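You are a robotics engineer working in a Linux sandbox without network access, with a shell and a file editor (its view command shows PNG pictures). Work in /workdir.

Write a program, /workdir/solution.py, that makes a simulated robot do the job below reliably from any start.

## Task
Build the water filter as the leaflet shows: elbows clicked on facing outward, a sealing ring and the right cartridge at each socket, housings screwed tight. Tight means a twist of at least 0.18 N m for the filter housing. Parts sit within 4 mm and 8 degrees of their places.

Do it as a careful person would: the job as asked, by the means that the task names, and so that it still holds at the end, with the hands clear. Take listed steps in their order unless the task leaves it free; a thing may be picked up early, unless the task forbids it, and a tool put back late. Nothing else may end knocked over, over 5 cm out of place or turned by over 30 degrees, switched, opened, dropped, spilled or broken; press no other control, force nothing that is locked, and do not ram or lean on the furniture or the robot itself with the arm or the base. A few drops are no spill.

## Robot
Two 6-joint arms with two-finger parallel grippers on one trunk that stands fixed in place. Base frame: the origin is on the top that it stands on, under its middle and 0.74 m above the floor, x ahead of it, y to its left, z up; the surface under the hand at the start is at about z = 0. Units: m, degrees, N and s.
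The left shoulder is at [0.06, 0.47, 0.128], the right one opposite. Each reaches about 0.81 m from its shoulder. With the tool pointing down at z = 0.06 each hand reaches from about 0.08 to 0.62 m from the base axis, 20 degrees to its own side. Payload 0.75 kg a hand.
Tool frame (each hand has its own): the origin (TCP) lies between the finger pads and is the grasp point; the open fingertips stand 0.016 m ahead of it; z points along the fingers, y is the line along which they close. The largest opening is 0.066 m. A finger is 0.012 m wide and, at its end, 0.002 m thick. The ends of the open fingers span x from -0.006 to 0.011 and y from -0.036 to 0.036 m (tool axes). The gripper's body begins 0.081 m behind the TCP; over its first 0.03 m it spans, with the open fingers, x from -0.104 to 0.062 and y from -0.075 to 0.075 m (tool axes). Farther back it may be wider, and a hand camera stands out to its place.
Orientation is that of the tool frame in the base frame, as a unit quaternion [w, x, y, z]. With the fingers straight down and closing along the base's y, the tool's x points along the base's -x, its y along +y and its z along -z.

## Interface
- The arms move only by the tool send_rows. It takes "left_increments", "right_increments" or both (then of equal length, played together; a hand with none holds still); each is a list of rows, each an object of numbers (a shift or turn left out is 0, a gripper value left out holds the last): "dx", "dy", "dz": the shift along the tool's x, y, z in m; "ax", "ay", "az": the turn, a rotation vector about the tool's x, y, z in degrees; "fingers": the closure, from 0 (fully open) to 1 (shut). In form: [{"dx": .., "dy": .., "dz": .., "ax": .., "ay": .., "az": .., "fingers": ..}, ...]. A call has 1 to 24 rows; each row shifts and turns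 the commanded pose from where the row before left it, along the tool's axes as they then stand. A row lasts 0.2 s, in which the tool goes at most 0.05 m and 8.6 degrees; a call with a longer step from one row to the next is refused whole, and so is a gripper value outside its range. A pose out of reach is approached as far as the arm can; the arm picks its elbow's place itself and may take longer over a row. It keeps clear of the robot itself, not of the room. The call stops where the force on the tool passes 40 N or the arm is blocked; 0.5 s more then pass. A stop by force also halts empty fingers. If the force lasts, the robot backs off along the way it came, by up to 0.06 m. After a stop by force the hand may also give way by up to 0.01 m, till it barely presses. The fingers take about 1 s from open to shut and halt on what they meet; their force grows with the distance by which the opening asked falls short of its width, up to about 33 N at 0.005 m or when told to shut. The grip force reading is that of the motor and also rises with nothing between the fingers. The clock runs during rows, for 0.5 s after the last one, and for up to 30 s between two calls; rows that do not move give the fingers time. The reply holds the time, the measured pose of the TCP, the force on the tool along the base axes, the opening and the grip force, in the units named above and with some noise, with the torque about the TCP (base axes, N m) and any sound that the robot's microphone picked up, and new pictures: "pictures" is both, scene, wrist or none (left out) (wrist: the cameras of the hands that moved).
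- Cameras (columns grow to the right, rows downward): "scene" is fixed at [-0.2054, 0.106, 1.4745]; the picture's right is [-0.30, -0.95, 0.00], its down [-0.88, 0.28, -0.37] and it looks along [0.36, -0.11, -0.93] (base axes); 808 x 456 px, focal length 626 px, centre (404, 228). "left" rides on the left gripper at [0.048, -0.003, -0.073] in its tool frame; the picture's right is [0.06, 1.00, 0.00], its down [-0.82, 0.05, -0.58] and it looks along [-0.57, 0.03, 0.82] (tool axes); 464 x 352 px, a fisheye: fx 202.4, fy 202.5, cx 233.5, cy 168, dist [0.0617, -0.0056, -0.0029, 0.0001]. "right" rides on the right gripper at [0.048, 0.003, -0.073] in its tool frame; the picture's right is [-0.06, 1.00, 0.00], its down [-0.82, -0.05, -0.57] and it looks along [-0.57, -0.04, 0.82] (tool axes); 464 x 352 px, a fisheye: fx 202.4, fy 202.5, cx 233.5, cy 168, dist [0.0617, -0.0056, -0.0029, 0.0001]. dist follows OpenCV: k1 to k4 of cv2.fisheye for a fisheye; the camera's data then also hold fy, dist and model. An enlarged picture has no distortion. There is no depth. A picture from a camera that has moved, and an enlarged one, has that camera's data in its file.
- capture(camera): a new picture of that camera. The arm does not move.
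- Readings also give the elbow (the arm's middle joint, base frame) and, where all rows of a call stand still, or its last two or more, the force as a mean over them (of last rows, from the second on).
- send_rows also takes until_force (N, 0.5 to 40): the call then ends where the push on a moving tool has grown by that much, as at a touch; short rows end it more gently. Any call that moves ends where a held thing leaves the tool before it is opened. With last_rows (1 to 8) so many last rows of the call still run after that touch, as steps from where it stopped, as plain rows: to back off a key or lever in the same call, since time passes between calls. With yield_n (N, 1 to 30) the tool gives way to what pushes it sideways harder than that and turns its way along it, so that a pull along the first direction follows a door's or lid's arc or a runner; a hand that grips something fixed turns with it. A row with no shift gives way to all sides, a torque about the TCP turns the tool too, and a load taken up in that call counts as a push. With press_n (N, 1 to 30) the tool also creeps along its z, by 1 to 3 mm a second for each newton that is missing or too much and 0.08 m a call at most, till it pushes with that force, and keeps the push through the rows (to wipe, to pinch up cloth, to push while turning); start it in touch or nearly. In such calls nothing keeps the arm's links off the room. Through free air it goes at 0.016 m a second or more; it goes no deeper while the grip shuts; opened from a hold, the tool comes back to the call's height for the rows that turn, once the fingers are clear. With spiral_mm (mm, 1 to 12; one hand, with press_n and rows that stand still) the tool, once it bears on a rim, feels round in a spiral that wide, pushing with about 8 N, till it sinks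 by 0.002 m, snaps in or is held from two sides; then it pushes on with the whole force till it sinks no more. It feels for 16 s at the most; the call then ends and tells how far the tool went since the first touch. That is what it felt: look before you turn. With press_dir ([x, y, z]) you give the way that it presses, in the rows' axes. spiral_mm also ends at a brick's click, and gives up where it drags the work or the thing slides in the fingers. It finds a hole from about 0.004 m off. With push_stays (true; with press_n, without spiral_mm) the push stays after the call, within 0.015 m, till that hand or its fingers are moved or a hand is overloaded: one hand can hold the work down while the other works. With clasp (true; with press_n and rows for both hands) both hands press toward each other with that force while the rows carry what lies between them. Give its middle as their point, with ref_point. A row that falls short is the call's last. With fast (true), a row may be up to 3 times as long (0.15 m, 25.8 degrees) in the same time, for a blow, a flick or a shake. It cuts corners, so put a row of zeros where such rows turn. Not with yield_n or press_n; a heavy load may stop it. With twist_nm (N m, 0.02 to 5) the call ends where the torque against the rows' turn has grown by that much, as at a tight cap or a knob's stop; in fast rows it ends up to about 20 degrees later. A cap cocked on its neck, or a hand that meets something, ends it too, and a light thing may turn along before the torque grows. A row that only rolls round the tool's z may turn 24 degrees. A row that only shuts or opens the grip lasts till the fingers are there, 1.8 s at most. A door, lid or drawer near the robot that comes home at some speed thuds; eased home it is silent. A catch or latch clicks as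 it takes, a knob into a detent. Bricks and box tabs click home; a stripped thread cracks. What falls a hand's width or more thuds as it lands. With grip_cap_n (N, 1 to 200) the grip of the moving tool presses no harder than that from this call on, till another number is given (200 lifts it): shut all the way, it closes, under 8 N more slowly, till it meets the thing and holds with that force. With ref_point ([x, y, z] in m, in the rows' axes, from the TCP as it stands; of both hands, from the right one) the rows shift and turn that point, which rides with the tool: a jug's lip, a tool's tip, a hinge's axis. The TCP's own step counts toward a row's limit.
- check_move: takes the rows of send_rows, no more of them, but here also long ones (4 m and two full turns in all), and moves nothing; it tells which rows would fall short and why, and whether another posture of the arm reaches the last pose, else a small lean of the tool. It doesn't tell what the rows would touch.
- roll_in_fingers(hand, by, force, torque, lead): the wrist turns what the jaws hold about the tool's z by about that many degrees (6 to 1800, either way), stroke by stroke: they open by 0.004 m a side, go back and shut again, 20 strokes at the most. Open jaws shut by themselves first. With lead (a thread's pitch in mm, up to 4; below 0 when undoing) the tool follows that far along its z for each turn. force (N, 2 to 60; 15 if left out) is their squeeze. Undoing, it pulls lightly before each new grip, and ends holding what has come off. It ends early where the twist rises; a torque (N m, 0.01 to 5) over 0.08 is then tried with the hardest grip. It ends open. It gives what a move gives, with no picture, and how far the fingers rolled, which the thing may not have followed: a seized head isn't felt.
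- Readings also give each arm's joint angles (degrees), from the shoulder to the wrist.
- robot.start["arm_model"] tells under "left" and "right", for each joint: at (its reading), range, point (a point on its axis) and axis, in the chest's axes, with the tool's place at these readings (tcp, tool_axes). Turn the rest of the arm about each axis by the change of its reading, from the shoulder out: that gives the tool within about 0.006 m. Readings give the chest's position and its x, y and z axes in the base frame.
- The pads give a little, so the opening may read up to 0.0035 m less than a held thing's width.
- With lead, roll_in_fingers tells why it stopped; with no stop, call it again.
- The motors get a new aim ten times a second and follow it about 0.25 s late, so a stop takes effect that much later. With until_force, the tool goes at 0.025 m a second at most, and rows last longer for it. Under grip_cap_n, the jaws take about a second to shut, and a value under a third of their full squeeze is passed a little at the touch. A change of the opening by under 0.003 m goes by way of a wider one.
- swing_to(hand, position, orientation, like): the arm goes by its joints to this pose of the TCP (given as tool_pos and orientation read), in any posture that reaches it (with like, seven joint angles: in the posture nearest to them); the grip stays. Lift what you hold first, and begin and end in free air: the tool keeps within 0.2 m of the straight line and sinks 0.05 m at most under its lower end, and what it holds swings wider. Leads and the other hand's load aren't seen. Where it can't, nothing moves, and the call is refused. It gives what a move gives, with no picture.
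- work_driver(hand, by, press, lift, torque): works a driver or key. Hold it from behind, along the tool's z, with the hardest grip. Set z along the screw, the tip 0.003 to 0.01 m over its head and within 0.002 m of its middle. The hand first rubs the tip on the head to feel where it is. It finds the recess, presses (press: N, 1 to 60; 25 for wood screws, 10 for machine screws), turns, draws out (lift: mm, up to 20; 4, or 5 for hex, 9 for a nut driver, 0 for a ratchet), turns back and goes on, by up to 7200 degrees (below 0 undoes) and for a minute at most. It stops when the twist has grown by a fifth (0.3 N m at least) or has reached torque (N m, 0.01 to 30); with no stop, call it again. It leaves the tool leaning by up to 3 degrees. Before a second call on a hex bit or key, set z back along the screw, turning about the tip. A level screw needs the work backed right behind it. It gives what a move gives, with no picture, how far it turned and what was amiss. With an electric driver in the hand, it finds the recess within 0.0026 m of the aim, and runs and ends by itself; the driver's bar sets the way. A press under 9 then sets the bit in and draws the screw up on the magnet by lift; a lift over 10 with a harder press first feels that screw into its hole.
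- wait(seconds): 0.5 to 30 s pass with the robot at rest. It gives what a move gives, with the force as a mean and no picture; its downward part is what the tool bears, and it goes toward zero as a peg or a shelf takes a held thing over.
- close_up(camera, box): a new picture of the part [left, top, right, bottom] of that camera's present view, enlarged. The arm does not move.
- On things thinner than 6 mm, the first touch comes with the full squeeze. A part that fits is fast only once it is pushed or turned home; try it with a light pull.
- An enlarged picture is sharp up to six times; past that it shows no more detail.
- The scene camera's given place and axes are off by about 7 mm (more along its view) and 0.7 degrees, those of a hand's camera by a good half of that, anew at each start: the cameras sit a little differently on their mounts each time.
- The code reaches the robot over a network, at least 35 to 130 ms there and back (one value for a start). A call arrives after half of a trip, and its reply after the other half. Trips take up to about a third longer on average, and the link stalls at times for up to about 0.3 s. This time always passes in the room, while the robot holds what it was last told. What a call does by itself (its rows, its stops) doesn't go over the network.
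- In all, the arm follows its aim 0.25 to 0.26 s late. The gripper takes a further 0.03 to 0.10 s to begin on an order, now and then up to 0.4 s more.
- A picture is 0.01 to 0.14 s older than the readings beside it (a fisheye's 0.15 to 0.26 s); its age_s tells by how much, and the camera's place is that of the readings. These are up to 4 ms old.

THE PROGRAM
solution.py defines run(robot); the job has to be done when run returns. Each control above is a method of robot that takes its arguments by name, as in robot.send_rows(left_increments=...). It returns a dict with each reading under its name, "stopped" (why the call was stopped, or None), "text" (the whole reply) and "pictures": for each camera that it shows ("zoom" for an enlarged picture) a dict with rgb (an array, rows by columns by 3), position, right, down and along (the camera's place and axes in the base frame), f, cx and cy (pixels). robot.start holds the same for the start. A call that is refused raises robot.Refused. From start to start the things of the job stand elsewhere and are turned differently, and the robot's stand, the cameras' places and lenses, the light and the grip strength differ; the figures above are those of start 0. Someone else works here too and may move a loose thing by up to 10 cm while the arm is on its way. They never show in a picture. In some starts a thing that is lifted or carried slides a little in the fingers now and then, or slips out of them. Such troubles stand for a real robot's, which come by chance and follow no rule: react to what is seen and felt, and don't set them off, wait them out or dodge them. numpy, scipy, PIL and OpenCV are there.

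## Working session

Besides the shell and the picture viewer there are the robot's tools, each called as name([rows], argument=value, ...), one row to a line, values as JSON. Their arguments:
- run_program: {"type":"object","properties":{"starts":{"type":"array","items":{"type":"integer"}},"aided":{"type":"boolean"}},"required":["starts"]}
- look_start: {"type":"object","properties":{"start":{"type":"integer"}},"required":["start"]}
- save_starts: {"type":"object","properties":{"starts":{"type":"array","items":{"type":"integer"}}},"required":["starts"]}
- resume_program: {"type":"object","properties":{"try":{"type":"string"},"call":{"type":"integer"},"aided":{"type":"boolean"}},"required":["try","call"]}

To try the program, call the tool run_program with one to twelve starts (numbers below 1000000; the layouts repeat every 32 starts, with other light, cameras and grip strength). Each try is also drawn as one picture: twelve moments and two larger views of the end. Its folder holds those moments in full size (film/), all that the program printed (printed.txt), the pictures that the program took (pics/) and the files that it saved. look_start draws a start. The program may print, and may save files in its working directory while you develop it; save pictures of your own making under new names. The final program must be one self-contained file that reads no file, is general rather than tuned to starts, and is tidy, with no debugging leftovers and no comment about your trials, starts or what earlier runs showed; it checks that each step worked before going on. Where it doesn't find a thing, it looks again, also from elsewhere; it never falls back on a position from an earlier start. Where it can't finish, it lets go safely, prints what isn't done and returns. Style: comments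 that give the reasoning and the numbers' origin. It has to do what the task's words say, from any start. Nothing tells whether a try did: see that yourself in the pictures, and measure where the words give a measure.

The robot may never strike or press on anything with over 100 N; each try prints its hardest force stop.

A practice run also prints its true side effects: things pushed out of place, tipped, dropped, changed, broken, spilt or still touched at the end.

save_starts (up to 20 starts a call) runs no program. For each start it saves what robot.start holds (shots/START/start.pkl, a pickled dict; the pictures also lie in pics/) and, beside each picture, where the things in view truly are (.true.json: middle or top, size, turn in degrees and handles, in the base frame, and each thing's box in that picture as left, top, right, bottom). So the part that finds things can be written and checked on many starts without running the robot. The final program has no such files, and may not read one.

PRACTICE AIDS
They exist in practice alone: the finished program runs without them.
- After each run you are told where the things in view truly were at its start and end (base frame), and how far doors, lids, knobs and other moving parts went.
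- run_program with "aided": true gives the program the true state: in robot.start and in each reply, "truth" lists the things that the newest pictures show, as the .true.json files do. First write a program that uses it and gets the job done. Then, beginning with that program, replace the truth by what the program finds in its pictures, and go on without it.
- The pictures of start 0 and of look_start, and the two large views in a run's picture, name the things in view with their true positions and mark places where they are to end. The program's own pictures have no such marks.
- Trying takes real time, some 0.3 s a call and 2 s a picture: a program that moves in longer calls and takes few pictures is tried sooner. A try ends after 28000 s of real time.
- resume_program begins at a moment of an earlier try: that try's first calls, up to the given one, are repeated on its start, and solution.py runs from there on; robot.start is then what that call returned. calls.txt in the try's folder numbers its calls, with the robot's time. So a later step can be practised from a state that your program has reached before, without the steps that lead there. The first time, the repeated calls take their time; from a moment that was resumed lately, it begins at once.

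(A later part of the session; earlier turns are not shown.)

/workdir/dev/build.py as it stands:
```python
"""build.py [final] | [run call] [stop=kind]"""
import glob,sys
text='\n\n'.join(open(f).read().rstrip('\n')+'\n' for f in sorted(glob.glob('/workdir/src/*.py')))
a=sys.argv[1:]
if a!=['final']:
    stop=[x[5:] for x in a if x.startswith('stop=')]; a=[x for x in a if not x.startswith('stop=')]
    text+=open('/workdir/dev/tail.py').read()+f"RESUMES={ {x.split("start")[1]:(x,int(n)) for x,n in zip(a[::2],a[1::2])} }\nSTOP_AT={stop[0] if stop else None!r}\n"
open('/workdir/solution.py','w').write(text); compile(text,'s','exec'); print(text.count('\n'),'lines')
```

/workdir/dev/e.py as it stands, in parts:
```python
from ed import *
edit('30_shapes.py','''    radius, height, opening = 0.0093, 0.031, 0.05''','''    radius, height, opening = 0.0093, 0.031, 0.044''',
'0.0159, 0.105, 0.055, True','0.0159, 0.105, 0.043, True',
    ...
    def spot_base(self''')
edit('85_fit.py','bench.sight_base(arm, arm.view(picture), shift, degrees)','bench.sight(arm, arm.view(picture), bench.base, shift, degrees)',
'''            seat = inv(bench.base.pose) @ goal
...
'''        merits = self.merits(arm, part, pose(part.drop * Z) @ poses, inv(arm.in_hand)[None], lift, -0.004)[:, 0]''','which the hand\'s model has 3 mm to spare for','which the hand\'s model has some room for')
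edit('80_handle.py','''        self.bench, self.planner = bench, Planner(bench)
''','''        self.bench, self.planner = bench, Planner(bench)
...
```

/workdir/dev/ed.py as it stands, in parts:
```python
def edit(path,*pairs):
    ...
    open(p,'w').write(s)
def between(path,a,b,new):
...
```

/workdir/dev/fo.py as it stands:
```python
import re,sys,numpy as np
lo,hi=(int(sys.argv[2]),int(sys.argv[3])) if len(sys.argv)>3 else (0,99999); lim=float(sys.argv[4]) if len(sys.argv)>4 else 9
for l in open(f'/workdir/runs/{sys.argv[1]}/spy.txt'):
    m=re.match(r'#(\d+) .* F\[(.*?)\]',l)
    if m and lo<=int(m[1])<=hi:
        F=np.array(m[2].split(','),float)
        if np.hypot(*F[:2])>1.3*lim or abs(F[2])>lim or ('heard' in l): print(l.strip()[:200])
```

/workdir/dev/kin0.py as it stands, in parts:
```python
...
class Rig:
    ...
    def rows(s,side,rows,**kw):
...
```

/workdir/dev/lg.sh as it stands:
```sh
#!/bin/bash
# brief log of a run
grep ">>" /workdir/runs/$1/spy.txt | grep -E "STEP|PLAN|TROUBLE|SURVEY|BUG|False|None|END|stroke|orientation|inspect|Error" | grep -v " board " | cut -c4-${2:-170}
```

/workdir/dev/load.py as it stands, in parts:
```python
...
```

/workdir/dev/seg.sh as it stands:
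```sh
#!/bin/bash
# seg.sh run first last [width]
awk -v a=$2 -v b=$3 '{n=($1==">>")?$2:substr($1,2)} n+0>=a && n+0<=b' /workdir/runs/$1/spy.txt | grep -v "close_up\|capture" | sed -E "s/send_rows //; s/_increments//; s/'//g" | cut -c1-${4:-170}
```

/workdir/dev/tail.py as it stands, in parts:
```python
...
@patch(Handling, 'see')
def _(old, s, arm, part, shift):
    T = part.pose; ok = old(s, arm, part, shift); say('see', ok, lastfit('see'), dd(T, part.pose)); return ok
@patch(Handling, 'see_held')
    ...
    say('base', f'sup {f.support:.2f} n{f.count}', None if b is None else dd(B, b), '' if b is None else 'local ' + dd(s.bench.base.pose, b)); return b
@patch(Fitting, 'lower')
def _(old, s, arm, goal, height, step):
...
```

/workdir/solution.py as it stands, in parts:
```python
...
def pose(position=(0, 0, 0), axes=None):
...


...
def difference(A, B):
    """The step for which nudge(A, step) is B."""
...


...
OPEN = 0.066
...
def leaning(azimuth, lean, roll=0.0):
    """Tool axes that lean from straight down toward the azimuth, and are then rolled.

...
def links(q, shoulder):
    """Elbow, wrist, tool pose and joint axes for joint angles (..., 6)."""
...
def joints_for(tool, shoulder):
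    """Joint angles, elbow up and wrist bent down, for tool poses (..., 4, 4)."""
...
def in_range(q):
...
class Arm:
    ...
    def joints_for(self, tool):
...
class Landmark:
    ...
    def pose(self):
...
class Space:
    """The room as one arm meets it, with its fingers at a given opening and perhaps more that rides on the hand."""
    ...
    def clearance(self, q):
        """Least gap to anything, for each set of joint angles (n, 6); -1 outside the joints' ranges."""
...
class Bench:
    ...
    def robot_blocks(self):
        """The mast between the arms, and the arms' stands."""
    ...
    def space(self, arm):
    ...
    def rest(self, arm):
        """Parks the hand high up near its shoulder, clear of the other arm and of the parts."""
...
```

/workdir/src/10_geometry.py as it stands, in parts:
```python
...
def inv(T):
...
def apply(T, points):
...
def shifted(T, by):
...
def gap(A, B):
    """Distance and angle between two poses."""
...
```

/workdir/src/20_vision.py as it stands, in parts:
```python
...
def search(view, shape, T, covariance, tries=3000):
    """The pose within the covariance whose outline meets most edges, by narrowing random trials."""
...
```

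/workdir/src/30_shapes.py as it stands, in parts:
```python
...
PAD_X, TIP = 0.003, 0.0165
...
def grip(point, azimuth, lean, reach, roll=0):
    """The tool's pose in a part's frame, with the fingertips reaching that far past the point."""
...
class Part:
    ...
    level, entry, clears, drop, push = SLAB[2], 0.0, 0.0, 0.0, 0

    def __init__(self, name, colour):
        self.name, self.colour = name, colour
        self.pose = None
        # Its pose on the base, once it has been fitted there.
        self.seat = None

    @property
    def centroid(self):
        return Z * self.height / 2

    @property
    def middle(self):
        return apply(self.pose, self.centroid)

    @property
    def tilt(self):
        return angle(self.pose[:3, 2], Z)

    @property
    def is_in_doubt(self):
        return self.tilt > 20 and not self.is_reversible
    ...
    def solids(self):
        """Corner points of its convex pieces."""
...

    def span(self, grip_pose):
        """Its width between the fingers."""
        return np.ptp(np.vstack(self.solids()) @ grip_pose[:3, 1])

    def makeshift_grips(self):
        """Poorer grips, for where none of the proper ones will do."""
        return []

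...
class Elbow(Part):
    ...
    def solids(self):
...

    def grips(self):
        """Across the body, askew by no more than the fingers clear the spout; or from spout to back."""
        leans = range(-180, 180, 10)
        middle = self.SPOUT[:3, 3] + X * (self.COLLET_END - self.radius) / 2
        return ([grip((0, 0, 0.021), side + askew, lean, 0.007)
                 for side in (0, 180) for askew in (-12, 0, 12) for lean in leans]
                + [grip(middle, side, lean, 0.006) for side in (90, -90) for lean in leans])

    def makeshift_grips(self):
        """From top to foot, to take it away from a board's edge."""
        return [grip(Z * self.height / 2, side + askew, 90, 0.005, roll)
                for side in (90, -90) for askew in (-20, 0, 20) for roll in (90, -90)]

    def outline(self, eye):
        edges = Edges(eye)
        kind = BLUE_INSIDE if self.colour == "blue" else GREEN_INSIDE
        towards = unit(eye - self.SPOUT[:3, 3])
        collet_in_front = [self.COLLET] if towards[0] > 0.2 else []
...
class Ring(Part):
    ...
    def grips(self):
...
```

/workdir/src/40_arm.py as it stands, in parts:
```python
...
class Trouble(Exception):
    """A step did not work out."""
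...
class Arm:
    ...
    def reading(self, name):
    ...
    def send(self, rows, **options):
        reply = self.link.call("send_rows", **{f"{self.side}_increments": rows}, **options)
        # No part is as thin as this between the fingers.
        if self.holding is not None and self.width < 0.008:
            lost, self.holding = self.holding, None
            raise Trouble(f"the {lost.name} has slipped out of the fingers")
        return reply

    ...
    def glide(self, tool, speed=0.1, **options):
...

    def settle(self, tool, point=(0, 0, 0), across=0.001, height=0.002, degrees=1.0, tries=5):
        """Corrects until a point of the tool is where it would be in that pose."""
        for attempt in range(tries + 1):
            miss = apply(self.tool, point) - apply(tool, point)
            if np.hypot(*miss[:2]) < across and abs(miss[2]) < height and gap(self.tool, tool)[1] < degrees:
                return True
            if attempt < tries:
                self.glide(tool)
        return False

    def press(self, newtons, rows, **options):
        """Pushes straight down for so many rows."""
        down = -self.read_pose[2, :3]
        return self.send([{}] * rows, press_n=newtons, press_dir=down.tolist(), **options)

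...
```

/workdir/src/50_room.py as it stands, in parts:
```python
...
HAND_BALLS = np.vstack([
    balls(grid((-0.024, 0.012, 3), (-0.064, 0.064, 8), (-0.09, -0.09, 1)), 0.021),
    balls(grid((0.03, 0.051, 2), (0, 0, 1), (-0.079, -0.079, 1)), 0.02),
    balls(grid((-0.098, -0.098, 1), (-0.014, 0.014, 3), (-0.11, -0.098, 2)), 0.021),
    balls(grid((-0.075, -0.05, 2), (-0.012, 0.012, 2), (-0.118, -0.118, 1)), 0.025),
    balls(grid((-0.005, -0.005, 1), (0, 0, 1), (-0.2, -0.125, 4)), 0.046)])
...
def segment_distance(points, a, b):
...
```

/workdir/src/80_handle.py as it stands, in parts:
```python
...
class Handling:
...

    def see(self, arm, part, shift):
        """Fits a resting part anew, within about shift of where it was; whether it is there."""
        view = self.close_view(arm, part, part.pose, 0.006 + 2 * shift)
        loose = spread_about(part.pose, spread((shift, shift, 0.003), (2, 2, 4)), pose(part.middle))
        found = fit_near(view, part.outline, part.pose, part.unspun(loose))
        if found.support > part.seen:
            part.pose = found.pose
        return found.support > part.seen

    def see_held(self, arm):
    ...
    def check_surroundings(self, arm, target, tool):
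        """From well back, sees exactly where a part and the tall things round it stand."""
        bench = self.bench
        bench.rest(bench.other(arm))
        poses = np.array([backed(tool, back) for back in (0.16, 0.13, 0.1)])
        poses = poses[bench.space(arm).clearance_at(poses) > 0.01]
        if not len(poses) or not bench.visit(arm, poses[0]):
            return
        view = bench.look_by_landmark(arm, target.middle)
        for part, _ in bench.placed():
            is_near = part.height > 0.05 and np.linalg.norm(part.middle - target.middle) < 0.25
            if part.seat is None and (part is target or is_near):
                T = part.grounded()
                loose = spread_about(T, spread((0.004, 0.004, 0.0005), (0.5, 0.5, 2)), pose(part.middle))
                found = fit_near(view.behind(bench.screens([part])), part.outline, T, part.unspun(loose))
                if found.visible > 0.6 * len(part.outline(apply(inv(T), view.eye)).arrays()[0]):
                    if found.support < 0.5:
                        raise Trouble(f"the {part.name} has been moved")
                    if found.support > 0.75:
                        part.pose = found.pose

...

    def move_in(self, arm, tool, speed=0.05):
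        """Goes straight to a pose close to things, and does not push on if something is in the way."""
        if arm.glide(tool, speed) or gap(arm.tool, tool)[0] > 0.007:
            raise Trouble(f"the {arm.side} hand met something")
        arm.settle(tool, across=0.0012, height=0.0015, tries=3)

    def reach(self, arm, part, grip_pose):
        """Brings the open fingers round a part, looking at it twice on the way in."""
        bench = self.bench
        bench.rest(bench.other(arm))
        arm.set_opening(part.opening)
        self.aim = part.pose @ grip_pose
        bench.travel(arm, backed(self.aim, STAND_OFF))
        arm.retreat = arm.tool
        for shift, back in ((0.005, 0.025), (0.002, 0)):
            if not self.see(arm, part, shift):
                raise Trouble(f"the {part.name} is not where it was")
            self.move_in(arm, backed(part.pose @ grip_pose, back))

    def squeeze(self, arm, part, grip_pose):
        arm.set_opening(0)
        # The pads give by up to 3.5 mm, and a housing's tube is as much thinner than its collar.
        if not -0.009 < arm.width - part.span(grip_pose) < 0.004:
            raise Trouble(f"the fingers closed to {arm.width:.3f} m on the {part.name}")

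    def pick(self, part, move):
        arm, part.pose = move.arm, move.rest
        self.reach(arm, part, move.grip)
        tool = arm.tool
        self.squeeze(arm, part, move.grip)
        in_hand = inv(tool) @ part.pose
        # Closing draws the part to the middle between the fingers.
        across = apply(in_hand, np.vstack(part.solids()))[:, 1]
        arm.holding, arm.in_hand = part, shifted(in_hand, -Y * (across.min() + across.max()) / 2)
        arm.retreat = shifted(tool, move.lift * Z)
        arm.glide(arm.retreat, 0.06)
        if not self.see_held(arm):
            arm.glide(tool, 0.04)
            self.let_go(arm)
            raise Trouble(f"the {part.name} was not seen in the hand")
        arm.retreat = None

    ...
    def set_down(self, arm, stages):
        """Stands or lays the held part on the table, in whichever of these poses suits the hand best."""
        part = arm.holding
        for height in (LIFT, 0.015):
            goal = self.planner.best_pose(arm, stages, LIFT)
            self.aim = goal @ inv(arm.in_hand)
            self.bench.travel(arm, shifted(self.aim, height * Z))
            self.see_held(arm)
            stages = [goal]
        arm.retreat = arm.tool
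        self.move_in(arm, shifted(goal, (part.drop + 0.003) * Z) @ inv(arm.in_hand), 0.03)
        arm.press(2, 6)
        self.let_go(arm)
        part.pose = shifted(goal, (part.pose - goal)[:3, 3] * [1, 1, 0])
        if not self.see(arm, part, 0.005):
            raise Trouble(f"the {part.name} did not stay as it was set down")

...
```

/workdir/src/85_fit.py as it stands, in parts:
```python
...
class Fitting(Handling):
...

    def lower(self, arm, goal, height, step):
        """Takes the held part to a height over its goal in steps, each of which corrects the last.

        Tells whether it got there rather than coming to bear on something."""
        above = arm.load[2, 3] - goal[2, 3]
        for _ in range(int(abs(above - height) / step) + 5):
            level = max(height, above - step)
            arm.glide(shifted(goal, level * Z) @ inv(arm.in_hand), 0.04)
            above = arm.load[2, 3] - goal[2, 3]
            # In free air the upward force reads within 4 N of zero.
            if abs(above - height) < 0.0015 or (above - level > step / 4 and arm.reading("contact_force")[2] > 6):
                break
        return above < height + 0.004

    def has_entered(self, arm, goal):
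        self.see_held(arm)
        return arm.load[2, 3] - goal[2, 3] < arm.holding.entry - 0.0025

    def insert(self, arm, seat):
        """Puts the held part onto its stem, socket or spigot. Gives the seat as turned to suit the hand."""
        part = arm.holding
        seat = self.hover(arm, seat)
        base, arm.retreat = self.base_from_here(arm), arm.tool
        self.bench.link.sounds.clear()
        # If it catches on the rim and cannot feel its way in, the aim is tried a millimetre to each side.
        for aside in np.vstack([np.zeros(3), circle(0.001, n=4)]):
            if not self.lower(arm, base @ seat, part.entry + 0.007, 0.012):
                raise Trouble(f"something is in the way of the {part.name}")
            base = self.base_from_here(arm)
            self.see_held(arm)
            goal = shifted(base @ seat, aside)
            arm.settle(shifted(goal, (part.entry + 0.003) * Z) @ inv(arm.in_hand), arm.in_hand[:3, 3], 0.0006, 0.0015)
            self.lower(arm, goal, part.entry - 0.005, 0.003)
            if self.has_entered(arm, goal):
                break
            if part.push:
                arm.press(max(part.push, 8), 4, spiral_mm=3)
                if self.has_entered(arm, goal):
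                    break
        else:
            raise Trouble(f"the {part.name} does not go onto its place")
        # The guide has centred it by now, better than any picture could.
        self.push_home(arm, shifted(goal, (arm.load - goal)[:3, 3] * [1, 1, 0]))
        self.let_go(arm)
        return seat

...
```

```bash
cd /workdir/dev; cp tail_plain.py tail.py; cat ed.py; cat > e1.py <<'EOF'
from ed import *
edit('40_arm.py',
'''    @property
    def load(self):''',
'''    @property
    def bears(self):
        """Whether the hand or its load rests on something. In free air the upward force reads under 4 N."""
        return self.reading("contact_force")[2] > 6

    @property
    def load(self):''',
'''        # No part is as thin as this between the fingers.
''',
'''        if reply["stopped"]:
            # A stop sets the aim to where the arm is, so that no joint is led any more.
            self.heading = np.zeros(6)
        # No part is as thin as this between the fingers.
''')
between('40_arm.py', '    def settle(', '    def press(',
'''    def settle(self, tool, point=(0, 0, 0), across=0.0012, tries=4):
        """Corrects until a point of the tool is where it would be in that pose, or just above what it bears on."""
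        for _ in range(tries):
            miss = apply(self.tool, point) - apply(tool, point)
            if self.bears and miss[2] > -0.001:
                tool = shifted(tool, (miss[2] + 0.001) * Z)
            elif np.hypot(*miss[:2]) < across and abs(miss[2]) < 0.0015 and gap(self.tool, tool)[1] < 1:
                return
            self.glide(tool)

''')
edit('85_fit.py', 'arm.in_hand[:3, 3], 0.0006, 0.0015)', 'arm.in_hand[:3, 3], 0.0006, 5)')
s=open('/workdir/src/85_fit.py').read()
a=s.index('    def lower('); b=s.index('    def has_entered(')
open('/workdir/src/85_fit.py','w').write(s[:a]+s[b:])
between('80_handle.py', '    def move_in(', '    def reach(',
'''    def move_in(self, arm, tool):
        """Goes straight to a pose close to things, and does not push on if something is in the way."""
        # Heights are known to a few millimetres only, so the fingertips may meet the table that much sooner.
        above = shifted(tool, 0.004 * Z)
        is_stopped = arm.glide(above, 0.05) or gap(arm.tool, above)[0] > 0.012
        if not is_stopped:
            arm.settle(tool)
        if is_stopped or gap(arm.tool, tool)[0] > 0.007:
            raise Trouble(f"the {arm.side} hand met something")

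    def lower(self, arm, goal, height, step):
        """Takes the held part to a height over its goal in steps, each of which corrects the last.

        Tells whether it got there rather than coming to bear on something."""
        above = arm.load[2, 3] - goal[2, 3]
        for _ in range(int(abs(above - height) / step) + 5):
            level = max(height, above - step)
            arm.glide(shifted(goal, level * Z) @ inv(arm.in_hand), 0.04)
            above = arm.load[2, 3] - goal[2, 3]
            if abs(above - height) < 0.0015 or (above - level > step / 4 and arm.bears):
                break
        return above < height + 0.004

''')
edit('80_handle.py',
'''        self.move_in(arm, shifted(goal, (part.drop + 0.003) * Z) @ inv(arm.in_hand), 0.03)
''',
'''        self.lower(arm, goal, part.drop + 0.002, 0.004)
''',
'''    def see(self, arm, part, shift):
        """Fits a resting part anew, within about shift of where it was; whether it is there."""
''',
'''    def see(self, arm, part, shift, leeway=0.0):
        """Fits a resting part anew, within about shift of where it was; whether it is there."""
''',
'''        if found.support > part.seen:
            part.pose = found.pose
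        return found.support > part.seen
''',
'''        if found.support > part.seen:
            part.pose = found.pose
        return found.support > part.seen - leeway
''',
'''        for shift, back in ((0.005, 0.025), (0.002, 0)):
            if not self.see(arm, part, shift):
''',
'''        # The second look only has to show that it is still there.
        for shift, leeway, back in ((0.005, 0, 0.025), (0.002, 0.15, 0)):
            if not self.see(arm, part, shift, leeway):
''',
'''                    if found.support < 0.5:
''','''                    if found.support < 0.7 * part.least_support:
''',
'''        if not -0.009 < arm.width - part.span(grip_pose) < 0.004:
''','''        if not -0.009 < arm.width - np.ptp(part.gripped(grip_pose) @ grip_pose[:3, 1]) < 0.004:
''',
'''        across = apply(in_hand, np.vstack(part.solids()))[:, 1]
''','''        across = apply(in_hand, part.gripped(move.grip))[:, 1]
''')
edit('30_shapes.py',
'''    def span(self, grip_pose):
        """Its width between the fingers."""
        return np.ptp(np.vstack(self.solids()) @ grip_pose[:3, 1])
''','''    def gripped(self, grip_pose):
        """Corner points of the pieces that come between the fingers."""
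        return np.vstack(self.solids())
''')
between('30_shapes.py', '''    def grips(self):
        """Across the body, askew''', '''    def makeshift_grips(self):
        """From top to foot''',
'''    def grips(self):
        """Across the body, askew by no more than the fingers clear the spout; from spout to back; or by the foot.

        On its side it rests on the spout, which tips it by 6 degrees and leaves little room for the fingertips."""
        middle = self.SPOUT[:3, 3] + X * (self.COLLET_END - self.radius) / 2
        leans, sides = range(-90, 91, 10), (90, -90)
        return ([grip((0, 0, 0.021), side + askew, lean, 0.007)
                 for side in (0, 180) for askew in (-12, 0, 12) for lean in leans]
                + [grip(middle, side + askew, lean, 0.0035)
                   for side in sides for askew in (-5, 5) for lean in range(-130, 131, 10)]
                + [grip((0, 0, 0.005), side, lean, 0.004) for side in sides for lean in range(120, 241, 10)])

    def gripped(self, grip_pose):
        is_by_foot = apply(grip_pose, TIP * Z)[2] < 0.012
        return self.BODY if is_by_foot else super().gripped(grip_pose)

''')
EOF
python3 e1.py; grep -n "settle\|move_in\|span(" ../src/*; sed -i "s/@patch(Fitting, 'lower')/@patch(Handling, 'lower')/" tail.py; python3 build.py; cat pl1.py
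```

```text
def edit(path,*pairs):
    p='/workdir/'+(path if '/' in path else 'src/'+path); s=open(p).read()
    for a,b in zip(pairs[::2],pairs[1::2]):
        assert s.count(a)==1,(path,s.count(a),a[:80]); s=s.replace(a,b)
    open(p,'w').write(s)
def between(path,a,b,new):
    p='/workdir/'+(path if '/' in path else 'src/'+path); s=open(p).read(); assert s.count(a)==1,(a,s.count(a)); i=s.index(a); j=s.index(b,i+1) if b else len(s)
    open(p,'w').write(s[:i]+new+s[j:])
../src/40_arm.py:240:    def settle(self, tool, point=(0, 0, 0), across=0.0012, tries=4):
../src/80_handle.py:106:    def move_in(self, arm, tool):
../src/80_handle.py:112:            arm.settle(tool)
../src/80_handle.py:141:            self.move_in(arm, backed(part.pose @ grip_pose, back))
../src/85_fit.py:66:            arm.settle(shifted(goal, (part.entry + 0.003) * Z) @ inv(arm.in_hand), arm.in_hand[:3, 3], 0.0006, 5)
../src/85_fit.py:167:            self.move_in(arm, place @ grips[0])
2738 lines
from sv2 import *
def seats(b):
    o=[(b.elbows[0],pose((*STEMS[0],.03),rz(180))),(b.elbows[1],pose((*STEMS[1],.03)))]
    for grp,src in ((b.rings,.25),(b.cartridges,.3),(b.housings,-.3)):
        ks=sorted(range(3),key=lambda k:-abs(apply(b.base.pose,[*SOCKETS[k],0])[1]-src))
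        o+=[(grp[k],pose((*SOCKETS[k],grp[k].level))) for k in ks]
    return o
for k in sys.argv[1:]:
    b=pickle.load(open(f'/workdir/tmp/bench{k}.pkl','rb')); P=Planner(b); out=[]
    for p in b.elbows:
        a=min([rx(r) for r in (0,90,180,270)],key=lambda A:np.linalg.norm(A[2]-p.pose[2,:3])); R=p.pose[:3,:3]; R=aligning(R@a[2],Z)@R
        lev=min(LEVELS,key=lambda l:abs(apply(p.resting(R,l),p.centroid)[2]-p.middle[2])); p.pose=shifted(p.resting(R,lev),p.middle*[1,1,0])
    for p,seat in seats(b):
        o=p.name[0]+p.kind[0]+('/' if p.tilt>30 else ' ')
        for n in range(4):
            t0=time.time(); m=P.plan(p,seat); dt=time.time()-t0
            if m.arm is None: o+='NONE'; break
            o+=f"{m.cost:.1f}{m.arm.side[0]}{angle((m.rest@m.grip)[:3,2],-Z):.0f}"+(f"[{dt:.0f}s]" if dt>5 else '')
            if m.stage is None: break
            p.pose=m.stage; o+='>'+('U' if p.tilt<30 else 'L')
        p.seat=seat; out.append(o)
    print(k,' | '.join(out),flush=True)
```

```bash
cd /workdir/dev; head -12 sv2.py; (python3 pl1.py 0 1 4 > ../tmp/p1.txt &  python3 pl1.py 5 10 > ../tmp/p2.txt; wait); cat ../tmp/p1.txt ../tmp/p2.txt | cut -c1-220
```

```text
from aid import *
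class Fake:
    def __init__(s,k): s.start=pickle.load(open(f'/workdir/shots/{k}/start.pkl','rb'))
def old_survey(run):
    """bench (calibrated on the base) + shots, rebuilt from the 020 data"""
    k=int(run.split('start')[1]); d=pickle.load(open(f'/workdir/runs/{run}/survey.pkl','rb'))
    old=pickle.load(open(glob.glob(f'/workdir/runs/{run}/ck_*.pkl')[0],'rb'))
    link=Link(Fake(k)); arms=[Arm(link,s) for s in SIDES]; C=Calibration(arms)
    idx=np.r_[0:3,9:51]; C.state[idx]=old.calibration.state; C.covariance[np.ix_(idx,idx)]=old.calibration.covariance
    shots=[]
    for e in d['views']:
        a=arms[SIDES.index(e['side'])].frozen(); T=View(e['pic']).read_pose@inv(a.nominal_mount); s=a.side
0 be/6.9r40[6s]>U2.1r10 | ge 2.1r0 | sr 3.2l1 | sr 3.9l9 | sr 3.2l1 | sc 1.6l10 | cc 1.5l0 | mc 1.5l0 | fh 1.6r10 | fh 1.6r10 | fh/6.8r18
1 be/7.4r30>U2.1l0 | ge/11.7r11[10s]>L7.1l40[5s]>U2.5r10 | sr 3.7l10 | sr 3.7l9 | sr 3.7l10 | mc 1.7l9 | cc 1.8l19 | sc 1.8l19 | fh 1.6r0 | fh 1.6r0 | fh/4.7r10
4 be/7.5r30>U2.1r0 | ge/10.3r40[5s]>L5.6r40 | sr 4.3l19 | sr 3.2l1 | sr 3.9l10 | mc 2.2l29 | cc 1.6l9 | sc 1.6l9 | fh 1.6r10 | fh/11.2r36[6s]>L3.8r30 | fh 1.8r20
5 be 2.1r0 | ge/7.7r40[6s]>U2.4r20 | sr 3.7l9 | sr 3.2l1 | sr 3.2l1 | sc 1.8l19 | cc 1.6l9 | mc 1.6l9 | fh 2.8r40 | fh 1.8r20 | fh 1.5r0
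10 be/6.7r40>U2.1r0 | ge 2.5r20 | sr 3.1l1 | sr 3.2l0 | sr 3.7l9 | sc 1.6l1 | cc 1.6l10 | mc/4.0l27 | fh 1.6r9 | fh 1.5r0 | fh 1.5r1
```

```bash
cd /workdir/dev; python3 build.py 030_start4 74 stop=ring
```

```text
2738 lines
```

resume_program(try="030_start4", call=74)

```text
start 4: the program ran to its end; ended at 168 s after 17 calls; force stops 0; side effects: none; picture: runs/032_start4/film.png
truly, at the start (base frame, m): filter base middle [0.307, -0.048, 0.027], turned -18.0 degrees; sealing ring middle [0.302, 0.304, 0.023], turned 87.0 degrees; sediment cartridge middle [0.44, 0.215, 0.065], turned -155.0 degrees; sealing ring middle [0.298, 0.222, 0.023], turned 87.0 degrees; carbon cartridge middle [0.369, 0.145, 0.065], turned -147.0 degrees; sealing ring middle [0.294, 0.14, 0.023], turned 87.0 degrees; membrane cartridge middle [0.369, 0.311, 0.065], turned -112.0 degrees; filter housing middle [0.5, -0.127, 0.027], turned 178.0 degrees; filter housing middle [0.37, -0.318, 0.075], turned 120.0 degrees; filter housing middle [0.44, -0.456, 0.075], turned 18.0 degrees; blue elbow middle [0.199, -0.259, 0.009], turned -67.0 degrees; green elbow middle [0.178, -0.344, 0.016], turned -147.0 degrees; ribbed board middle [0.368, 0.218, 0.014], turned -93.0 degrees; peg board middle [0.359, -0.334, 0.012], turned -90.0 degrees; leaflet middle [0.618, -0.033, 0.133], turned -91.0 degrees
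truly, at the end (base frame, m): filter base middle [0.307, -0.048, 0.027], turned -18.0 degrees; sealing ring middle [0.302, 0.304, 0.023], turned 87.0 degrees; sediment cartridge middle [0.44, 0.215, 0.065], turned -155.0 degrees; sealing ring middle [0.298, 0.222, 0.023], turned 87.0 degrees; carbon cartridge middle [0.369, 0.145, 0.065], turned -147.0 degrees; sealing ring middle [0.294, 0.14, 0.023], turned 87.0 degrees; membrane cartridge middle [0.369, 0.311, 0.065], turned -112.0 degrees; filter housing middle [0.5, -0.127, 0.027], turned 178.0 degrees; filter housing middle [0.37, -0.318, 0.075], turned 120.0 degrees; filter housing middle [0.44, -0.456, 0.075], turned 18.0 degrees; blue elbow middle [0.199, -0.259, 0.009], turned -67.0 degrees; green elbow middle [0.178, -0.344, 0.016], turned -147.0 degrees; peg board middle [0.359, -0.334, 0.012], turned -90.0 degrees; ribbed board middle [0.368, 0.218, 0.014], turned -93.0 degrees; folded t-shirt middle [0.326, 0.7, 0.03], turned -89.0 degrees; folded t-shirt middle [0.334, 0.703, 0.01], turned -91.0 degrees
Not done: blue elbow, green elbow, sealing ring, sealing ring, sealing ring, membrane cartridge, carbon cartridge, sediment cartridge, filter housing, filter housing, filter housing.
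n.py", line 2714, in _do
    old(s, parts, seat)
    ~~~^^^^^^^^^^^^^^^^
  File "solution.py", line 2542, in do
    self.fit(parts, seat)
    ~~~~~~~~^^^^^^^^^^^^^
  File "solution.py", line 2513, in fit
    hands.pick(part, move)
    ~~~~~~~~~~^^^^^^^^^^^^
  File "solution.py", line 2210, in pick
    self.reach(arm, part, move.grip)
    ~~~~~~~~~~^^^^^^^^^^^^^^^^^^^^^^
  File "solution.py", line 2198, in reach
    if not self.see(arm, part, shift, leeway):
           ~~~~~~~~^^^^^^^^^^^^^^^^^^^^^^^^^^
  File "solution.py", line 2624, in <lambda>
    new = lambda *a, **k: fn(old, *a, **k)
                          ~~^^^^^^^^^^^^^^
TypeError: _() takes 5 positional arguments but 6 were given
```

```bash
cd /workdir/dev; python3 - <<'EOF'
from ed import *
edit('dev/tail.py', "def _(old, s, arm, part, shift):\n    T = part.pose; ok = old(s, arm, part, shift)", "def _(old, s, arm, part, *a):\n    T = part.pose; ok = old(s, arm, part, *a)")
EOF
python3 build.py 030_start4 74 stop=ring
```

```text
2738 lines
```

resume_program(try="030_start4", call=74)

```text
start 4: the program ran to its end; ended at 523 s after 227 calls; force stops 0; side effects: none; picture: runs/033_start4/film.png
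truly, at the start (base frame, m): filter base middle [0.307, -0.048, 0.027], turned -18.0 degrees; sealing ring middle [0.302, 0.304, 0.023], turned 87.0 degrees; sediment cartridge middle [0.44, 0.215, 0.065], turned -155.0 degrees; sealing ring middle [0.298, 0.222, 0.023], turned 87.0 degrees; carbon cartridge middle [0.369, 0.145, 0.065], turned -147.0 degrees; sealing ring middle [0.294, 0.14, 0.023], turned 87.0 degrees; membrane cartridge middle [0.369, 0.311, 0.065], turned -112.0 degrees; filter housing middle [0.5, -0.127, 0.027], turned 178.0 degrees; filter housing middle [0.37, -0.318, 0.075], turned 120.0 degrees; filter housing middle [0.44, -0.456, 0.075], turned 18.0 degrees; blue elbow middle [0.199, -0.259, 0.009], turned -67.0 degrees; green elbow middle [0.178, -0.344, 0.016], turned -147.0 degrees; ribbed board middle [0.368, 0.218, 0.014], turned -93.0 degrees; peg board middle [0.359, -0.334, 0.012], turned -90.0 degrees; leaflet middle [0.618, -0.033, 0.133], turned -91.0 degrees
truly, at the end (base frame, m): filter base middle [0.307, -0.048, 0.027], turned -18.0 degrees; sealing ring middle [0.302, 0.304, 0.023], turned 87.0 degrees; sediment cartridge middle [0.44, 0.215, 0.065], turned -155.0 degrees; sealing ring middle [0.298, 0.222, 0.023], turned 87.0 degrees; carbon cartridge middle [0.369, 0.145, 0.065], turned -147.0 degrees; sealing ring middle [0.294, 0.14, 0.023], turned 87.0 degrees; membrane cartridge middle [0.369, 0.311, 0.065], turned -112.0 degrees; filter housing middle [0.5, -0.127, 0.027], turned 178.0 degrees; filter housing middle [0.37, -0.318, 0.075], turned 120.0 degrees; filter housing middle [0.44, -0.456, 0.075], turned 18.0 degrees; blue elbow middle [0.183, -0.056, 0.046], turned -17.0 degrees; green elbow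 middle [0.402, -0.128, 0.046], turned -19.0 degrees; leaflet middle [0.618, -0.033, 0.133], turned -91.0 degrees; peg board middle [0.359, -0.334, 0.012], turned -90.0 degrees; ribbed board middle [0.368, 0.218, 0.014], turned -93.0 degrees; folded t-shirt middle [0.326, 0.7, 0.03], turned -89.0 degrees
Setback: the right hand met something.
```

```bash
cd /workdir/dev; ./lg.sh 033_start4; python3 fo.py 033_start4 0 2000 8 | head -30; n=$(grep -m1 "met something" ../runs/033_start4/spy.txt | cut -d' ' -f2); ./seg.sh 033_start4 $((n-14)) $((n+2)) 170
```

```text
74 STEP blue elbow t=0 real=0 cpu=0
81 orientation 0.93 3
81 inspect blue elbow [ 0.2  0.2 -1.8]mm [-11.1   4.1  -0.7]deg tilt 94 mid [ 196.5 -264.6    5.9]
81 PLAN blue elbow [ 196.5 -264.6    5.9] tilt 94 cost 7.7 right lean 34 grip 60 [ 6.4 -9.7 31.2] stage [ 170.  -159.6    0. ] 0 4s
106 PLAN blue elbow [ 170.2 -157.3   17.4] tilt 1 cost 2.1 right lean 1 grip 0 [ 2.9 -0.6 30.5]  1s
143 STEP green elbow t=228.9 real=182 cpu=23
150 orientation 0.92 3
150 inspect green elbow [-0.5  2.7 -0. ]mm [-13.3  -2.4 -23.9]deg tilt 180 mid [ 178.  -339.6   14.6]
150 PLAN green elbow [ 178.  -339.6   14.6] tilt 180 cost 10.9 right lean 40 grip 140 [ -0.  -10.3  -2.6] stage [ 127.  -189.9    9.3] 90 5s
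166 TROUBLE the right hand met something
207 SURVEY 18s missing [] leaflet True [True, True] base [306.1 -49.7] -18.7
207 STEP green elbow t=349.6 real=350 cpu=57
213 orientation 0.83 3
213 inspect green elbow [-0.8  0.6  0.1]mm [ -4.3  -4.1 -12.5]deg tilt 179 mid [ 178.  -340.8   12.1]
213 PLAN green elbow [ 178.  -340.8   12.1] tilt 179 cost 11.5 right lean 41 grip 140 [-0.  10.3 -2.6] stage [ 127.  -182.9    9.3] 90 6s
215 PLAN green elbow [ 179.7 -341.7   14. ] tilt 179 cost 11.5 right lean 41 grip 140 [-0.  10.3 -2.6] stage [ 127.  -182.9    9.3] 90 6s
240 PLAN green elbow [ 107.6 -189.8   10.6] tilt 94 cost 7.2 right lean 34 grip 60 [ 6.4  9.7 31.2] stage [ 170.  -159.6    0. ] 0 4s
269 PLAN green elbow [ 169.1 -157.3   20.6] tilt 1 cost 2.1 right lean 1 grip 0 [ 2.9  0.6 30.5]  1s
301 STEP sealing ring t=522.8 real=642 cpu=90
301 END t=522.8 real=642 cpu=90
#90 t=165.1 send_rows {'right_increments': 3} [0.1807, -0.2558, 0.0179] F[-6.6, -8.8, 16.2] M[0.17, 0.13, 0.16] w=0.0432
#138 t=223.9 send_rows {'right_increments': 10, 'press_n': 13} [0.1877, -0.0523, 0.0589] F[-0.5, -0.3, 10.9] M[-0.11, 0.06, -0.05] w=0.0177 heard: snap
#280 t=500.8 send_rows {'right_increments': 2, 'grip_cap_n': 200} [0.1697, -0.1591, 0.0294] F[0.7, 1.1, 9.6] M[-0.12, 0.01, 0.02] w=0.0178
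#296 t=517.8 send_rows {'right_increments': 10, 'press_n': 13} [0.399, -0.1228, 0.0592] F[-2.2, -2.3, 12.2] M[-0.08, 0.09, 0.04] w=0.0178 heard: snap
#152 t=270.0 {right: 5} [0.2368, -0.4315, 0.1487] F[0.0, 1.1, -1.7] M[-0.01, -0.05, -0.03] w=0.0436 
>> 153 board right [ 1.3  0.6 -0.1]mm [-0.  -0.1  0.2]deg
>> 153 around gre 0.66/1.0 [ 1.9 -2.8 -0.1] fil 0.98/0.2 [2.1 2.1 0.1]
#154 t=271.4 {right: 2, grip_cap_n: 200} [0.237, -0.4316, 0.149] F[-0.3, 0.4, -2.3] M[-0.06, -0.07, -0.02] w=0.0436 
#155 t=273.2 {right: 6} [0.2013, -0.3778, 0.0694] F[1.4, 0.5, 0.6] M[-0.01, 0.06, 0.06] w=0.0436 
>> 156 see True sup 0.83 n143 [ 5.4 -2.1  1.9]mm [-1.2 -1.   0.9]deg
#157 t=275.5 {right: 6} [0.1952, -0.3625, 0.0539] F[0.4, -1.3, 2.1] M[0.01, 0.06, 0.03] w=0.0436 
#158 t=276.6 {right: 3} [0.1942, -0.361, 0.0478] F[1.3, -0.5, 2.1] M[0.0, 0.06, 0.06] w=0.0436 
#159 t=277.6 {right: 2} [0.1926, -0.3628, 0.0487] F[-1.7, -0.1, -1.2] M[-0.01, -0.09, -0.03] w=0.0436 
#160 t=278.6 {right: 2} [0.1945, -0.3622, 0.0485] F[-1.0, -0.2, 0.2] M[-0.01, 0.06, 0.1] w=0.0436 
>> 161 see True sup 0.77 n131 [0.9 0.9 0.1]mm [ 0.1 -0.3 -0.2]deg
#162 t=280.4 {right: 6} [0.1895, -0.3537, 0.0383] F[1.2, -0.9, 1.6] M[-0.01, 0.09, 0.05] w=0.0436 right hand out of reach, approached as far as the arm can: row 4 (row 4:
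#163 t=281.2 {right: 4} [0.1894, -0.3537, 0.0382] F[0.3, -0.3, 1.7] M[0.02, 0.08, 0.08] w=0.0436 right hand out of reach, approached as far as the arm can: row 1 (row 1: 
#164 t=282.2 {right: 4} [0.1892, -0.3537, 0.0382] F[0.5, 0.0, 1.5] M[0.0, 0.07, 0.08] w=0.0436 right hand out of reach, approached as far as the arm can: row 2 (row 2: th
#165 t=283.1 {right: 4} [0.189, -0.3537, 0.0381] F[-0.4, -1.6, 2.0] M[0.01, 0.09, 0.09] w=0.0436 right hand out of reach, approached as far as the arm can: row 2 (row 2: 
#166 t=284.1 {right: 4} [0.1886, -0.3537, 0.0377] F[0.2, 0.1, 1.3] M[0.03, 0.06, 0.04] w=0.0436 right hand out of reach, approached as far as the arm can: row 2 (row 2: t
>> 166 TROUBLE the right hand met something
>> 166 RECOVER
#167 t=285.1 {left: 2, grip_cap_n: 200} [0.2589, 0.4159, 0.3031] F[0.3, 0.6, 0.3] M[0.02, 0.0, 0.02] w=0.0661 
#168 t=286.1 {left: 2, grip_cap_n: 200} [0.2589, 0.4159, 0.3031] F[0.0, -0.1, 0.2] M[0.02, 0.03, 0.02] w=0.0661 
```

```bash
cd /workdir/dev; grep -h "^#162 \|^#163 " ../runs/033_start4/spy.txt | cut -c1-600; grep -h "out of reach" ../runs/0[23]*/spy.txt | sed -E 's/^#[0-9]+ t=[0-9.]+ send_rows//; s/F\[.*w=[0-9.]+//; s/stops so far[^|]*//' | cut -c1-330 | awk 'NR%3==1' | head -24; ./seg.sh 033_start4 85 93 140
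```

```text
#162 t=280.4 send_rows {'right_increments': 6} [0.1895, -0.3537, 0.0383] F[1.2, -0.9, 1.6] M[-0.01, 0.09, 0.05] w=0.0436 right hand out of reach, approached as far as the arm can: row 4 (row 4: the arm would meet the robot's body; short by 0.005 m and 0.0 degrees)
#163 t=281.2 send_rows {'right_increments': 4} [0.1894, -0.3537, 0.0382] F[0.3, -0.3, 1.7] M[0.02, 0.08, 0.08] w=0.0436 right hand out of reach, approached as far as the arm can: row 1 (row 1: the arm would meet the robot's body; short by 0.003 m and 0.0 degrees)
 {'right_increments': 20} [0.1502, -0.3647, 0.081]  right hand out of reach, approached as far as the arm can: row 9 (row 9: the arm would meet the robot's body; short by 0.004 m and 8.0 degrees) | 
 {'right_increments': 4} [0.1894, -0.3537, 0.0382]  right hand out of reach, approached as far as the arm can: row 1 (row 1: the arm would meet the robot's body; short by 0.003 m and 0.0 degrees)
 {'right_increments': 4} [0.1886, -0.3537, 0.0377]  right hand out of reach, approached as far as the arm can: row 2 (row 2: the arm would meet the robot's body; short by 0.005 m and 0.0 degrees)
>> 85 see True sup 0.95 n156 [2.7 7.9 3.5]mm [-1.1  0.3  0.1]deg
#86 t=160.7 {right: 6} [0.1697, -0.2638, 0.0427] F[-1.0, -2.9, -0.1] M[-0.01, -0.05, 0.02] w=0.0441 
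#87 t=161.7 {right: 2} [0.1691, -0.2617, 0.038] F[-0.2, -0.5, 1.1] M[-0.05, 0.0, -0.09] w=0.0441 
>> 88 see True sup 0.89 n145 [0.5 1.5 0.2]mm [-1.2 -0.4 -0.3]deg
#89 t=163.9 {right: 6} [0.1805, -0.2567, 0.0225] F[0.0, -2.1, 1.5] M[-0.04, -0.05, -0.07] w=0.0441 
#90 t=165.1 {right: 3} [0.1807, -0.2558, 0.0179] F[-6.6, -8.8, 16.2] M[0.17, 0.13, 0.16] w=0.0432 
#91 t=166.1 {right: 2} [0.1812, -0.2563, 0.018] F[-1.3, 0.9, 0.6] M[-0.03, -0.1, -0.02] w=0.0442 
#92 t=167.3 {right: 2, grip_cap_n: 200} [0.182, -0.2562, 0.0188] F[-0.1, 1.6, 0.3] M[0.05, 0.09, 0.02] w=0.0321 
#93 t=169.3 {right: 7} [0.182, -0.2566, 0.0591] F[1.2, -0.9, -2.3] M[0.04, 0.04, 0.11] w=0.0321 
```

```bash
cd /workdir/dev; python3 build.py final; cat >> ../solution.py <<'EOF'

import pickle
def run(robot):
    b = Bench(robot); rng = np.random.default_rng(1); out = []
    for arm in b.arms: b.rest(arm)
    for n in range(1500):
        arm = b.arms[n % 2]; space = Space(arm, b.robot_blocks(), OPEN); sgn = np.sign(arm.shoulder[1])
        while True:
            near = n % 6 < 4
            p = [rng.uniform(0.0, 0.35 if near else 0.65), sgn * rng.uniform(0.1 if near else -0.3, 0.6), rng.uniform(0.01, 0.15 if n % 10 < 7 else 0.35)]
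            q = arm.joints_for(pose(p, leaning(rng.uniform(0, 360), rng.uniform(0, 75), rng.uniform(0, 360))))
            if in_range(q) and space.clearance(q)[0] > 0: break
        path = np.linspace(arm.read_joints, q, 25); tools = links(path, arm.shoulder)[2]; rows = []
        for a, c in zip(tools, tools[1:]):
            s = difference(a, c); rows.append(dict(zip(("dx", "dy", "dz", "ax", "ay", "az"), np.r_[s[:3], np.degrees(s[3:])].tolist())))
        try: t = robot.check_move(**{f"{arm.side}_increments": rows})["text"]
        except robot.Refused as e: t = 'REFUSED ' + str(e)
        out.append((arm.side, path, t))
    pickle.dump(out, open('cm.pkl', 'wb'))
EOF
```

```text
2584 lines
```

run_program(starts=[0])

```text
start 0: the program ran to its end; ended at 165 s after 1502 calls; force stops 0; side effects: none; picture: runs/034_start0/film.png
truly, at the start (base frame, m): filter base middle [0.254, 0.008, 0.027], turned 166.0 degrees; sealing ring middle [0.288, 0.389, 0.023], turned 72.0 degrees; sediment cartridge middle [0.333, 0.296, 0.065], turned 31.0 degrees; sealing ring middle [0.262, 0.311, 0.023], turned 72.0 degrees; carbon cartridge middle [0.406, 0.182, 0.065], turned -72.0 degrees; sealing ring middle [0.237, 0.233, 0.023], turned 72.0 degrees; membrane cartridge middle [0.42, 0.341, 0.065], turned 49.0 degrees; filter housing middle [0.426, -0.239, 0.075], turned -5.0 degrees; filter housing middle [0.427, -0.343, 0.075], turned 123.0 degrees; filter housing middle [0.526, -0.515, 0.027], turned -137.0 degrees; blue elbow middle [0.356, -0.187, 0.009], turned -19.0 degrees; green elbow middle [0.292, -0.396, 0.028], turned -156.0 degrees; leaflet middle [0.614, -0.072, 0.133], turned -86.0 degrees; ribbed board middle [0.329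, 0.289, 0.014], turned -108.0 degrees; peg board middle [0.359, -0.335, 0.012], turned -91.0 degrees
truly, at the end (base frame, m): filter base middle [0.254, 0.008, 0.027], turned 166.0 degrees; sealing ring middle [0.288, 0.389, 0.023], turned 72.0 degrees; sediment cartridge middle [0.333, 0.296, 0.065], turned 31.0 degrees; sealing ring middle [0.262, 0.311, 0.023], turned 72.0 degrees; carbon cartridge middle [0.406, 0.182, 0.065], turned -72.0 degrees; sealing ring middle [0.237, 0.233, 0.023], turned 72.0 degrees; membrane cartridge middle [0.42, 0.341, 0.065], turned 49.0 degrees; filter housing middle [0.426, -0.239, 0.075], turned -5.0 degrees; filter housing middle [0.427, -0.343, 0.075], turned 123.0 degrees; filter housing middle [0.526, -0.515, 0.027], turned -137.0 degrees; blue elbow middle [0.356, -0.187, 0.009], turned -19.0 degrees; green elbow middle [0.292, -0.396, 0.028], turned -156.0 degrees; peg board middle [0.359, -0.335, 0.012], turned -91.0 degrees; ribbed board middle [0.329, 0.289, 0.014], turned -108.0 degrees; folded t-shirt middle [0.326, 0.7, 0.03], turned -89.0 degrees; folded t-shirt middle [0.334, 0.703, 0.01], turned -91.0 degrees
```

```bash
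cd /workdir/dev; python3 build.py; cat > cm.py <<'EOF'
import pickle,re,collections,numpy as np
d=pickle.load(open('/workdir/runs/034_start0/cm.pkl','rb'))
c=collections.Counter(re.sub(r'[-\d.]+','N',t)[:260] for s,p,t in d)
for k,v in c.most_common(12): print(v,k)
print([t for s,p,t in d if 'body' in t][0])
EOF
python3 cm.py
```

```text
2738 lines
1484 every row is in reach
5 left hand would fall short: row N (row N: the arm would meet the robot's body; short by N m and N degrees; no clear posture reaches the last pose from here; it does with the tool turned by [N, N, N] degrees about the base axes)
3 right hand would fall short: row N (row N: the arm would meet the robot's body; short by N m and N degrees; no clear posture reaches the last pose from here; it does with the tool turned by [N, N, N] degrees about the base axes)
2 right hand would fall short: row N, N (row N: the arm would meet the robot's body; short by N m and N degrees; no clear posture reaches the last pose from here; it does with the tool turned by [N, N, N] degrees about the base axes)
2 left hand would fall short: row N, N (row N: the arm would meet the robot's body; short by N m and N degrees; no clear posture reaches the last pose from here; it does with the tool turned by [N, N, N] degrees about the base axes)
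1 left hand would fall short: row N, N, N, N (row N: the arm would meet the robot's body; short by N m and N degrees; no clear posture reaches the last pose from here; it does with the tool turned by [N, N, N] degrees about the base axes)
1 left hand would fall short: row N (row N: the arm would meet the robot's body; short by N m and N degrees; no clear posture reaches the last pose from here)
1 right hand would fall short: row N, N (row N: the arm would meet the robot's body; short by N m and N degrees; no clear posture reaches the last pose from here)
1 left hand would fall short: row N, N, N (row N: the arm would meet the robot's body; short by N m and N degrees; no clear posture reaches the last pose from here)
right hand would fall short: row 24 (row 24: the arm would meet the robot's body; short by 0.007 m and 4.0 degrees; no clear posture reaches the last pose from here; it does with the tool turned by [-17.0, 16.0, 19.0] degrees about the base axes)
```

```bash
cd /workdir/dev; cat > cm.py <<'EOF'
from aid import *
import re
d=pickle.load(open('/workdir/runs/034_start0/cm.pkl','rb')); np.set_printoptions(suppress=True,precision=3,linewidth=200)
sh=np.array([.06,-.47,.128]); good=[];bad=[]
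def feats(q):
    e,w,T,_=links(q,sh); h=apply(T,HAND_BALLS[:,:3]); r=HAND_BALLS[:,3]
    ax=segment_distance(h,sh*[1,1,0],sh)-r
    up=segment_distance(h,sh,e)-r; pt=np.linalg.norm(h-sh,axis=1)-r
    return np.r_[np.hypot(*(w-sh)[:2]),np.linalg.norm(w-sh),ax.min(),up.min(),pt.min(),ax.argmin(),pt.argmin()]
for s,p,t in d:
    m=re.search(r'row (\d+)',t)
    if m: k=int(m[1]); bad.append((p[k],t)); good.append(p[k-1])
    else: good.append(p[-1])
for q,t in bad: print(np.round(q),feats(q),re.search('short by (\S+) m and (\S+)',t).groups())
G=np.array([feats(q) for q in good]); Q=np.array(good)
print(np.percentile(G,[0,1,3,10],axis=0)); print(np.sort(Q[:,2])[-20:])
for k in np.argsort(G[:,4])[:14]: print(np.round(Q[k]),G[k])
EOF
python3 cm.py
```

```text
[-24. -15. 144.  23.  85.  14.] [ 0.214  0.243  0.103  0.101  0.103 16.    16.   ] ('0.007', '4.0')
[ 34. -28. 156. -34.  56.   4.] [ 0.148  0.183  0.1    0.102  0.102 23.    23.   ] ('0.004', '1.0')
[ -1. -23. 152. -24.  62. -42.] [ 0.172  0.206  0.079  0.079  0.079 23.    23.   ] ('0.009', '3.0')
[ 20.  -1. 137.  10.  87. -61.] [ 0.264  0.278  0.141  0.121  0.141 23.    23.   ] ('0.005', '2.0')
[  7. -32. 152.  -2.  61.  74.] [ 0.152  0.206  0.071  0.071  0.071 16.    16.   ] ('0.005', '2.0')
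[-42. -39. 150.  17.  88.  87.] [0.139 0.216 0.068 0.054 0.068 0.    0.   ] ('0.005', '3.0')
[-15. -14. 146. -20.  72. -93.] [0.208 0.232 0.089 0.086 0.089 7.    7.   ] ('0.008', '4.0')
[ 35. -23. 154.  -6.  46.  93.] [ 0.165  0.195  0.086  0.087  0.087 16.    16.   ] ('0.009', '2.0')
[-96.  13. 132.  -8.  89. -99.] [0.299 0.301 0.151 0.125 0.151 7.    7.   ] ('0.009', '3.0')
[  2. -37. 154.  -0.  64.  29.] [ 0.135  0.194  0.074  0.074  0.074 25.    25.   ] ('0.009', '1.0')
[ -16.  -28.  151.   28.   70. -116.] [ 0.163  0.207  0.072  0.072  0.072 23.    23.   ] ('0.007', '3.0')
[ 61.   4. 137. -19.  85. 155.] [0.27  0.278 0.131 0.114 0.131 0.    0.   ] ('0.005', '3.0')
[  95.   10.  140.  -27.   96. -131.] [ 0.26   0.262  0.105  0.077  0.105 29.    29.   ] ('0.001', '3.0')
[-102.  -23.  142.   -1.   78.  120.] [0.199 0.251 0.102 0.094 0.102 0.    0.   ] ('0.006', '4.0')
[-86. -17. 146.  26.  85.  34.] [ 0.203  0.233  0.086  0.081  0.086 16.    16.   ] ('0.007', '6.0')
[ 74.  11. 133. -13. 107.  74.] [ 0.292  0.295  0.148  0.113  0.148 25.    25.   ] ('0.007', '5.0')
[[0.027 0.144 0.05  0.045 0.05  0.    0.   ]
 [0.084 0.173 0.073 0.063 0.073 0.    0.   ]
 [0.123 0.196 0.086 0.08  0.086 0.    0.   ]
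 [0.176 0.232 0.117 0.107 0.117 0.    0.   ]]
[157.097 157.395 157.491 157.845 158.117 158.205 159.535 159.537 159.612 159.81  160.143 160.938 161.79  162.091 162.138 162.33  162.473 163.412 163.694 163.797]
[-89. -59. 153.  -3.  77.  -6.] [ 0.071  0.197  0.05   0.05   0.05  25.    25.   ]
[119. -61. 153. -29.  85. -14.] [ 0.067  0.199  0.055  0.055  0.055 23.    23.   ]
[102. -52. 154. -42.  87. -65.] [0.095 0.192 0.058 0.052 0.058 7.    7.   ]
[  74.  -20.  148.  -32.   81. -123.] [ 0.189  0.223  0.06   0.054  0.06  31.    31.   ]
[-101.  -35.  153.   50.   67.  108.] [ 0.143  0.199  0.061  0.061  0.061 26.    26.   ]
[-31. -49. 152. -20.  75. 161.] [0.107 0.204 0.062 0.062 0.062 0.    0.   ]
[  7. -49. 153.  11.  64. -82.] [ 0.104  0.198  0.062  0.062  0.062 23.    23.   ]
[  -7.  -13.  151.   38.   99. -135.] [ 0.191  0.207  0.064  0.053  0.064 23.    23.   ]
[ -0. -47. 154.  -5.  66.  22.] [ 0.11   0.195  0.065  0.065  0.065 25.    25.   ]
[-58. -36. 157.  11.  58. -21.] [ 0.13   0.181  0.066  0.066  0.066 25.    25.   ]
[-36. -57. 154.  -3.  72. -37.] [ 0.079  0.194  0.066  0.066  0.066 23.    23.   ]
[-91. -50. 158.  -7.  45. 105.] [0.094 0.173 0.067 0.067 0.067 0.    0.   ]
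[ 61. -24. 147.  -3.  67. 164.] [ 0.184  0.227  0.068  0.06   0.068 27.    27.   ]
[ 95. -45. 152. -29.  90.  26.] [ 0.119  0.204  0.068  0.061  0.068 25.    25.   ]/workdir/dev/cm.py:14: SyntaxWarning: invalid escape sequence '\S'
  for q,t in bad: print(np.round(q),feats(q),re.search('short by (\S+) m and (\S+)',t).groups())
```

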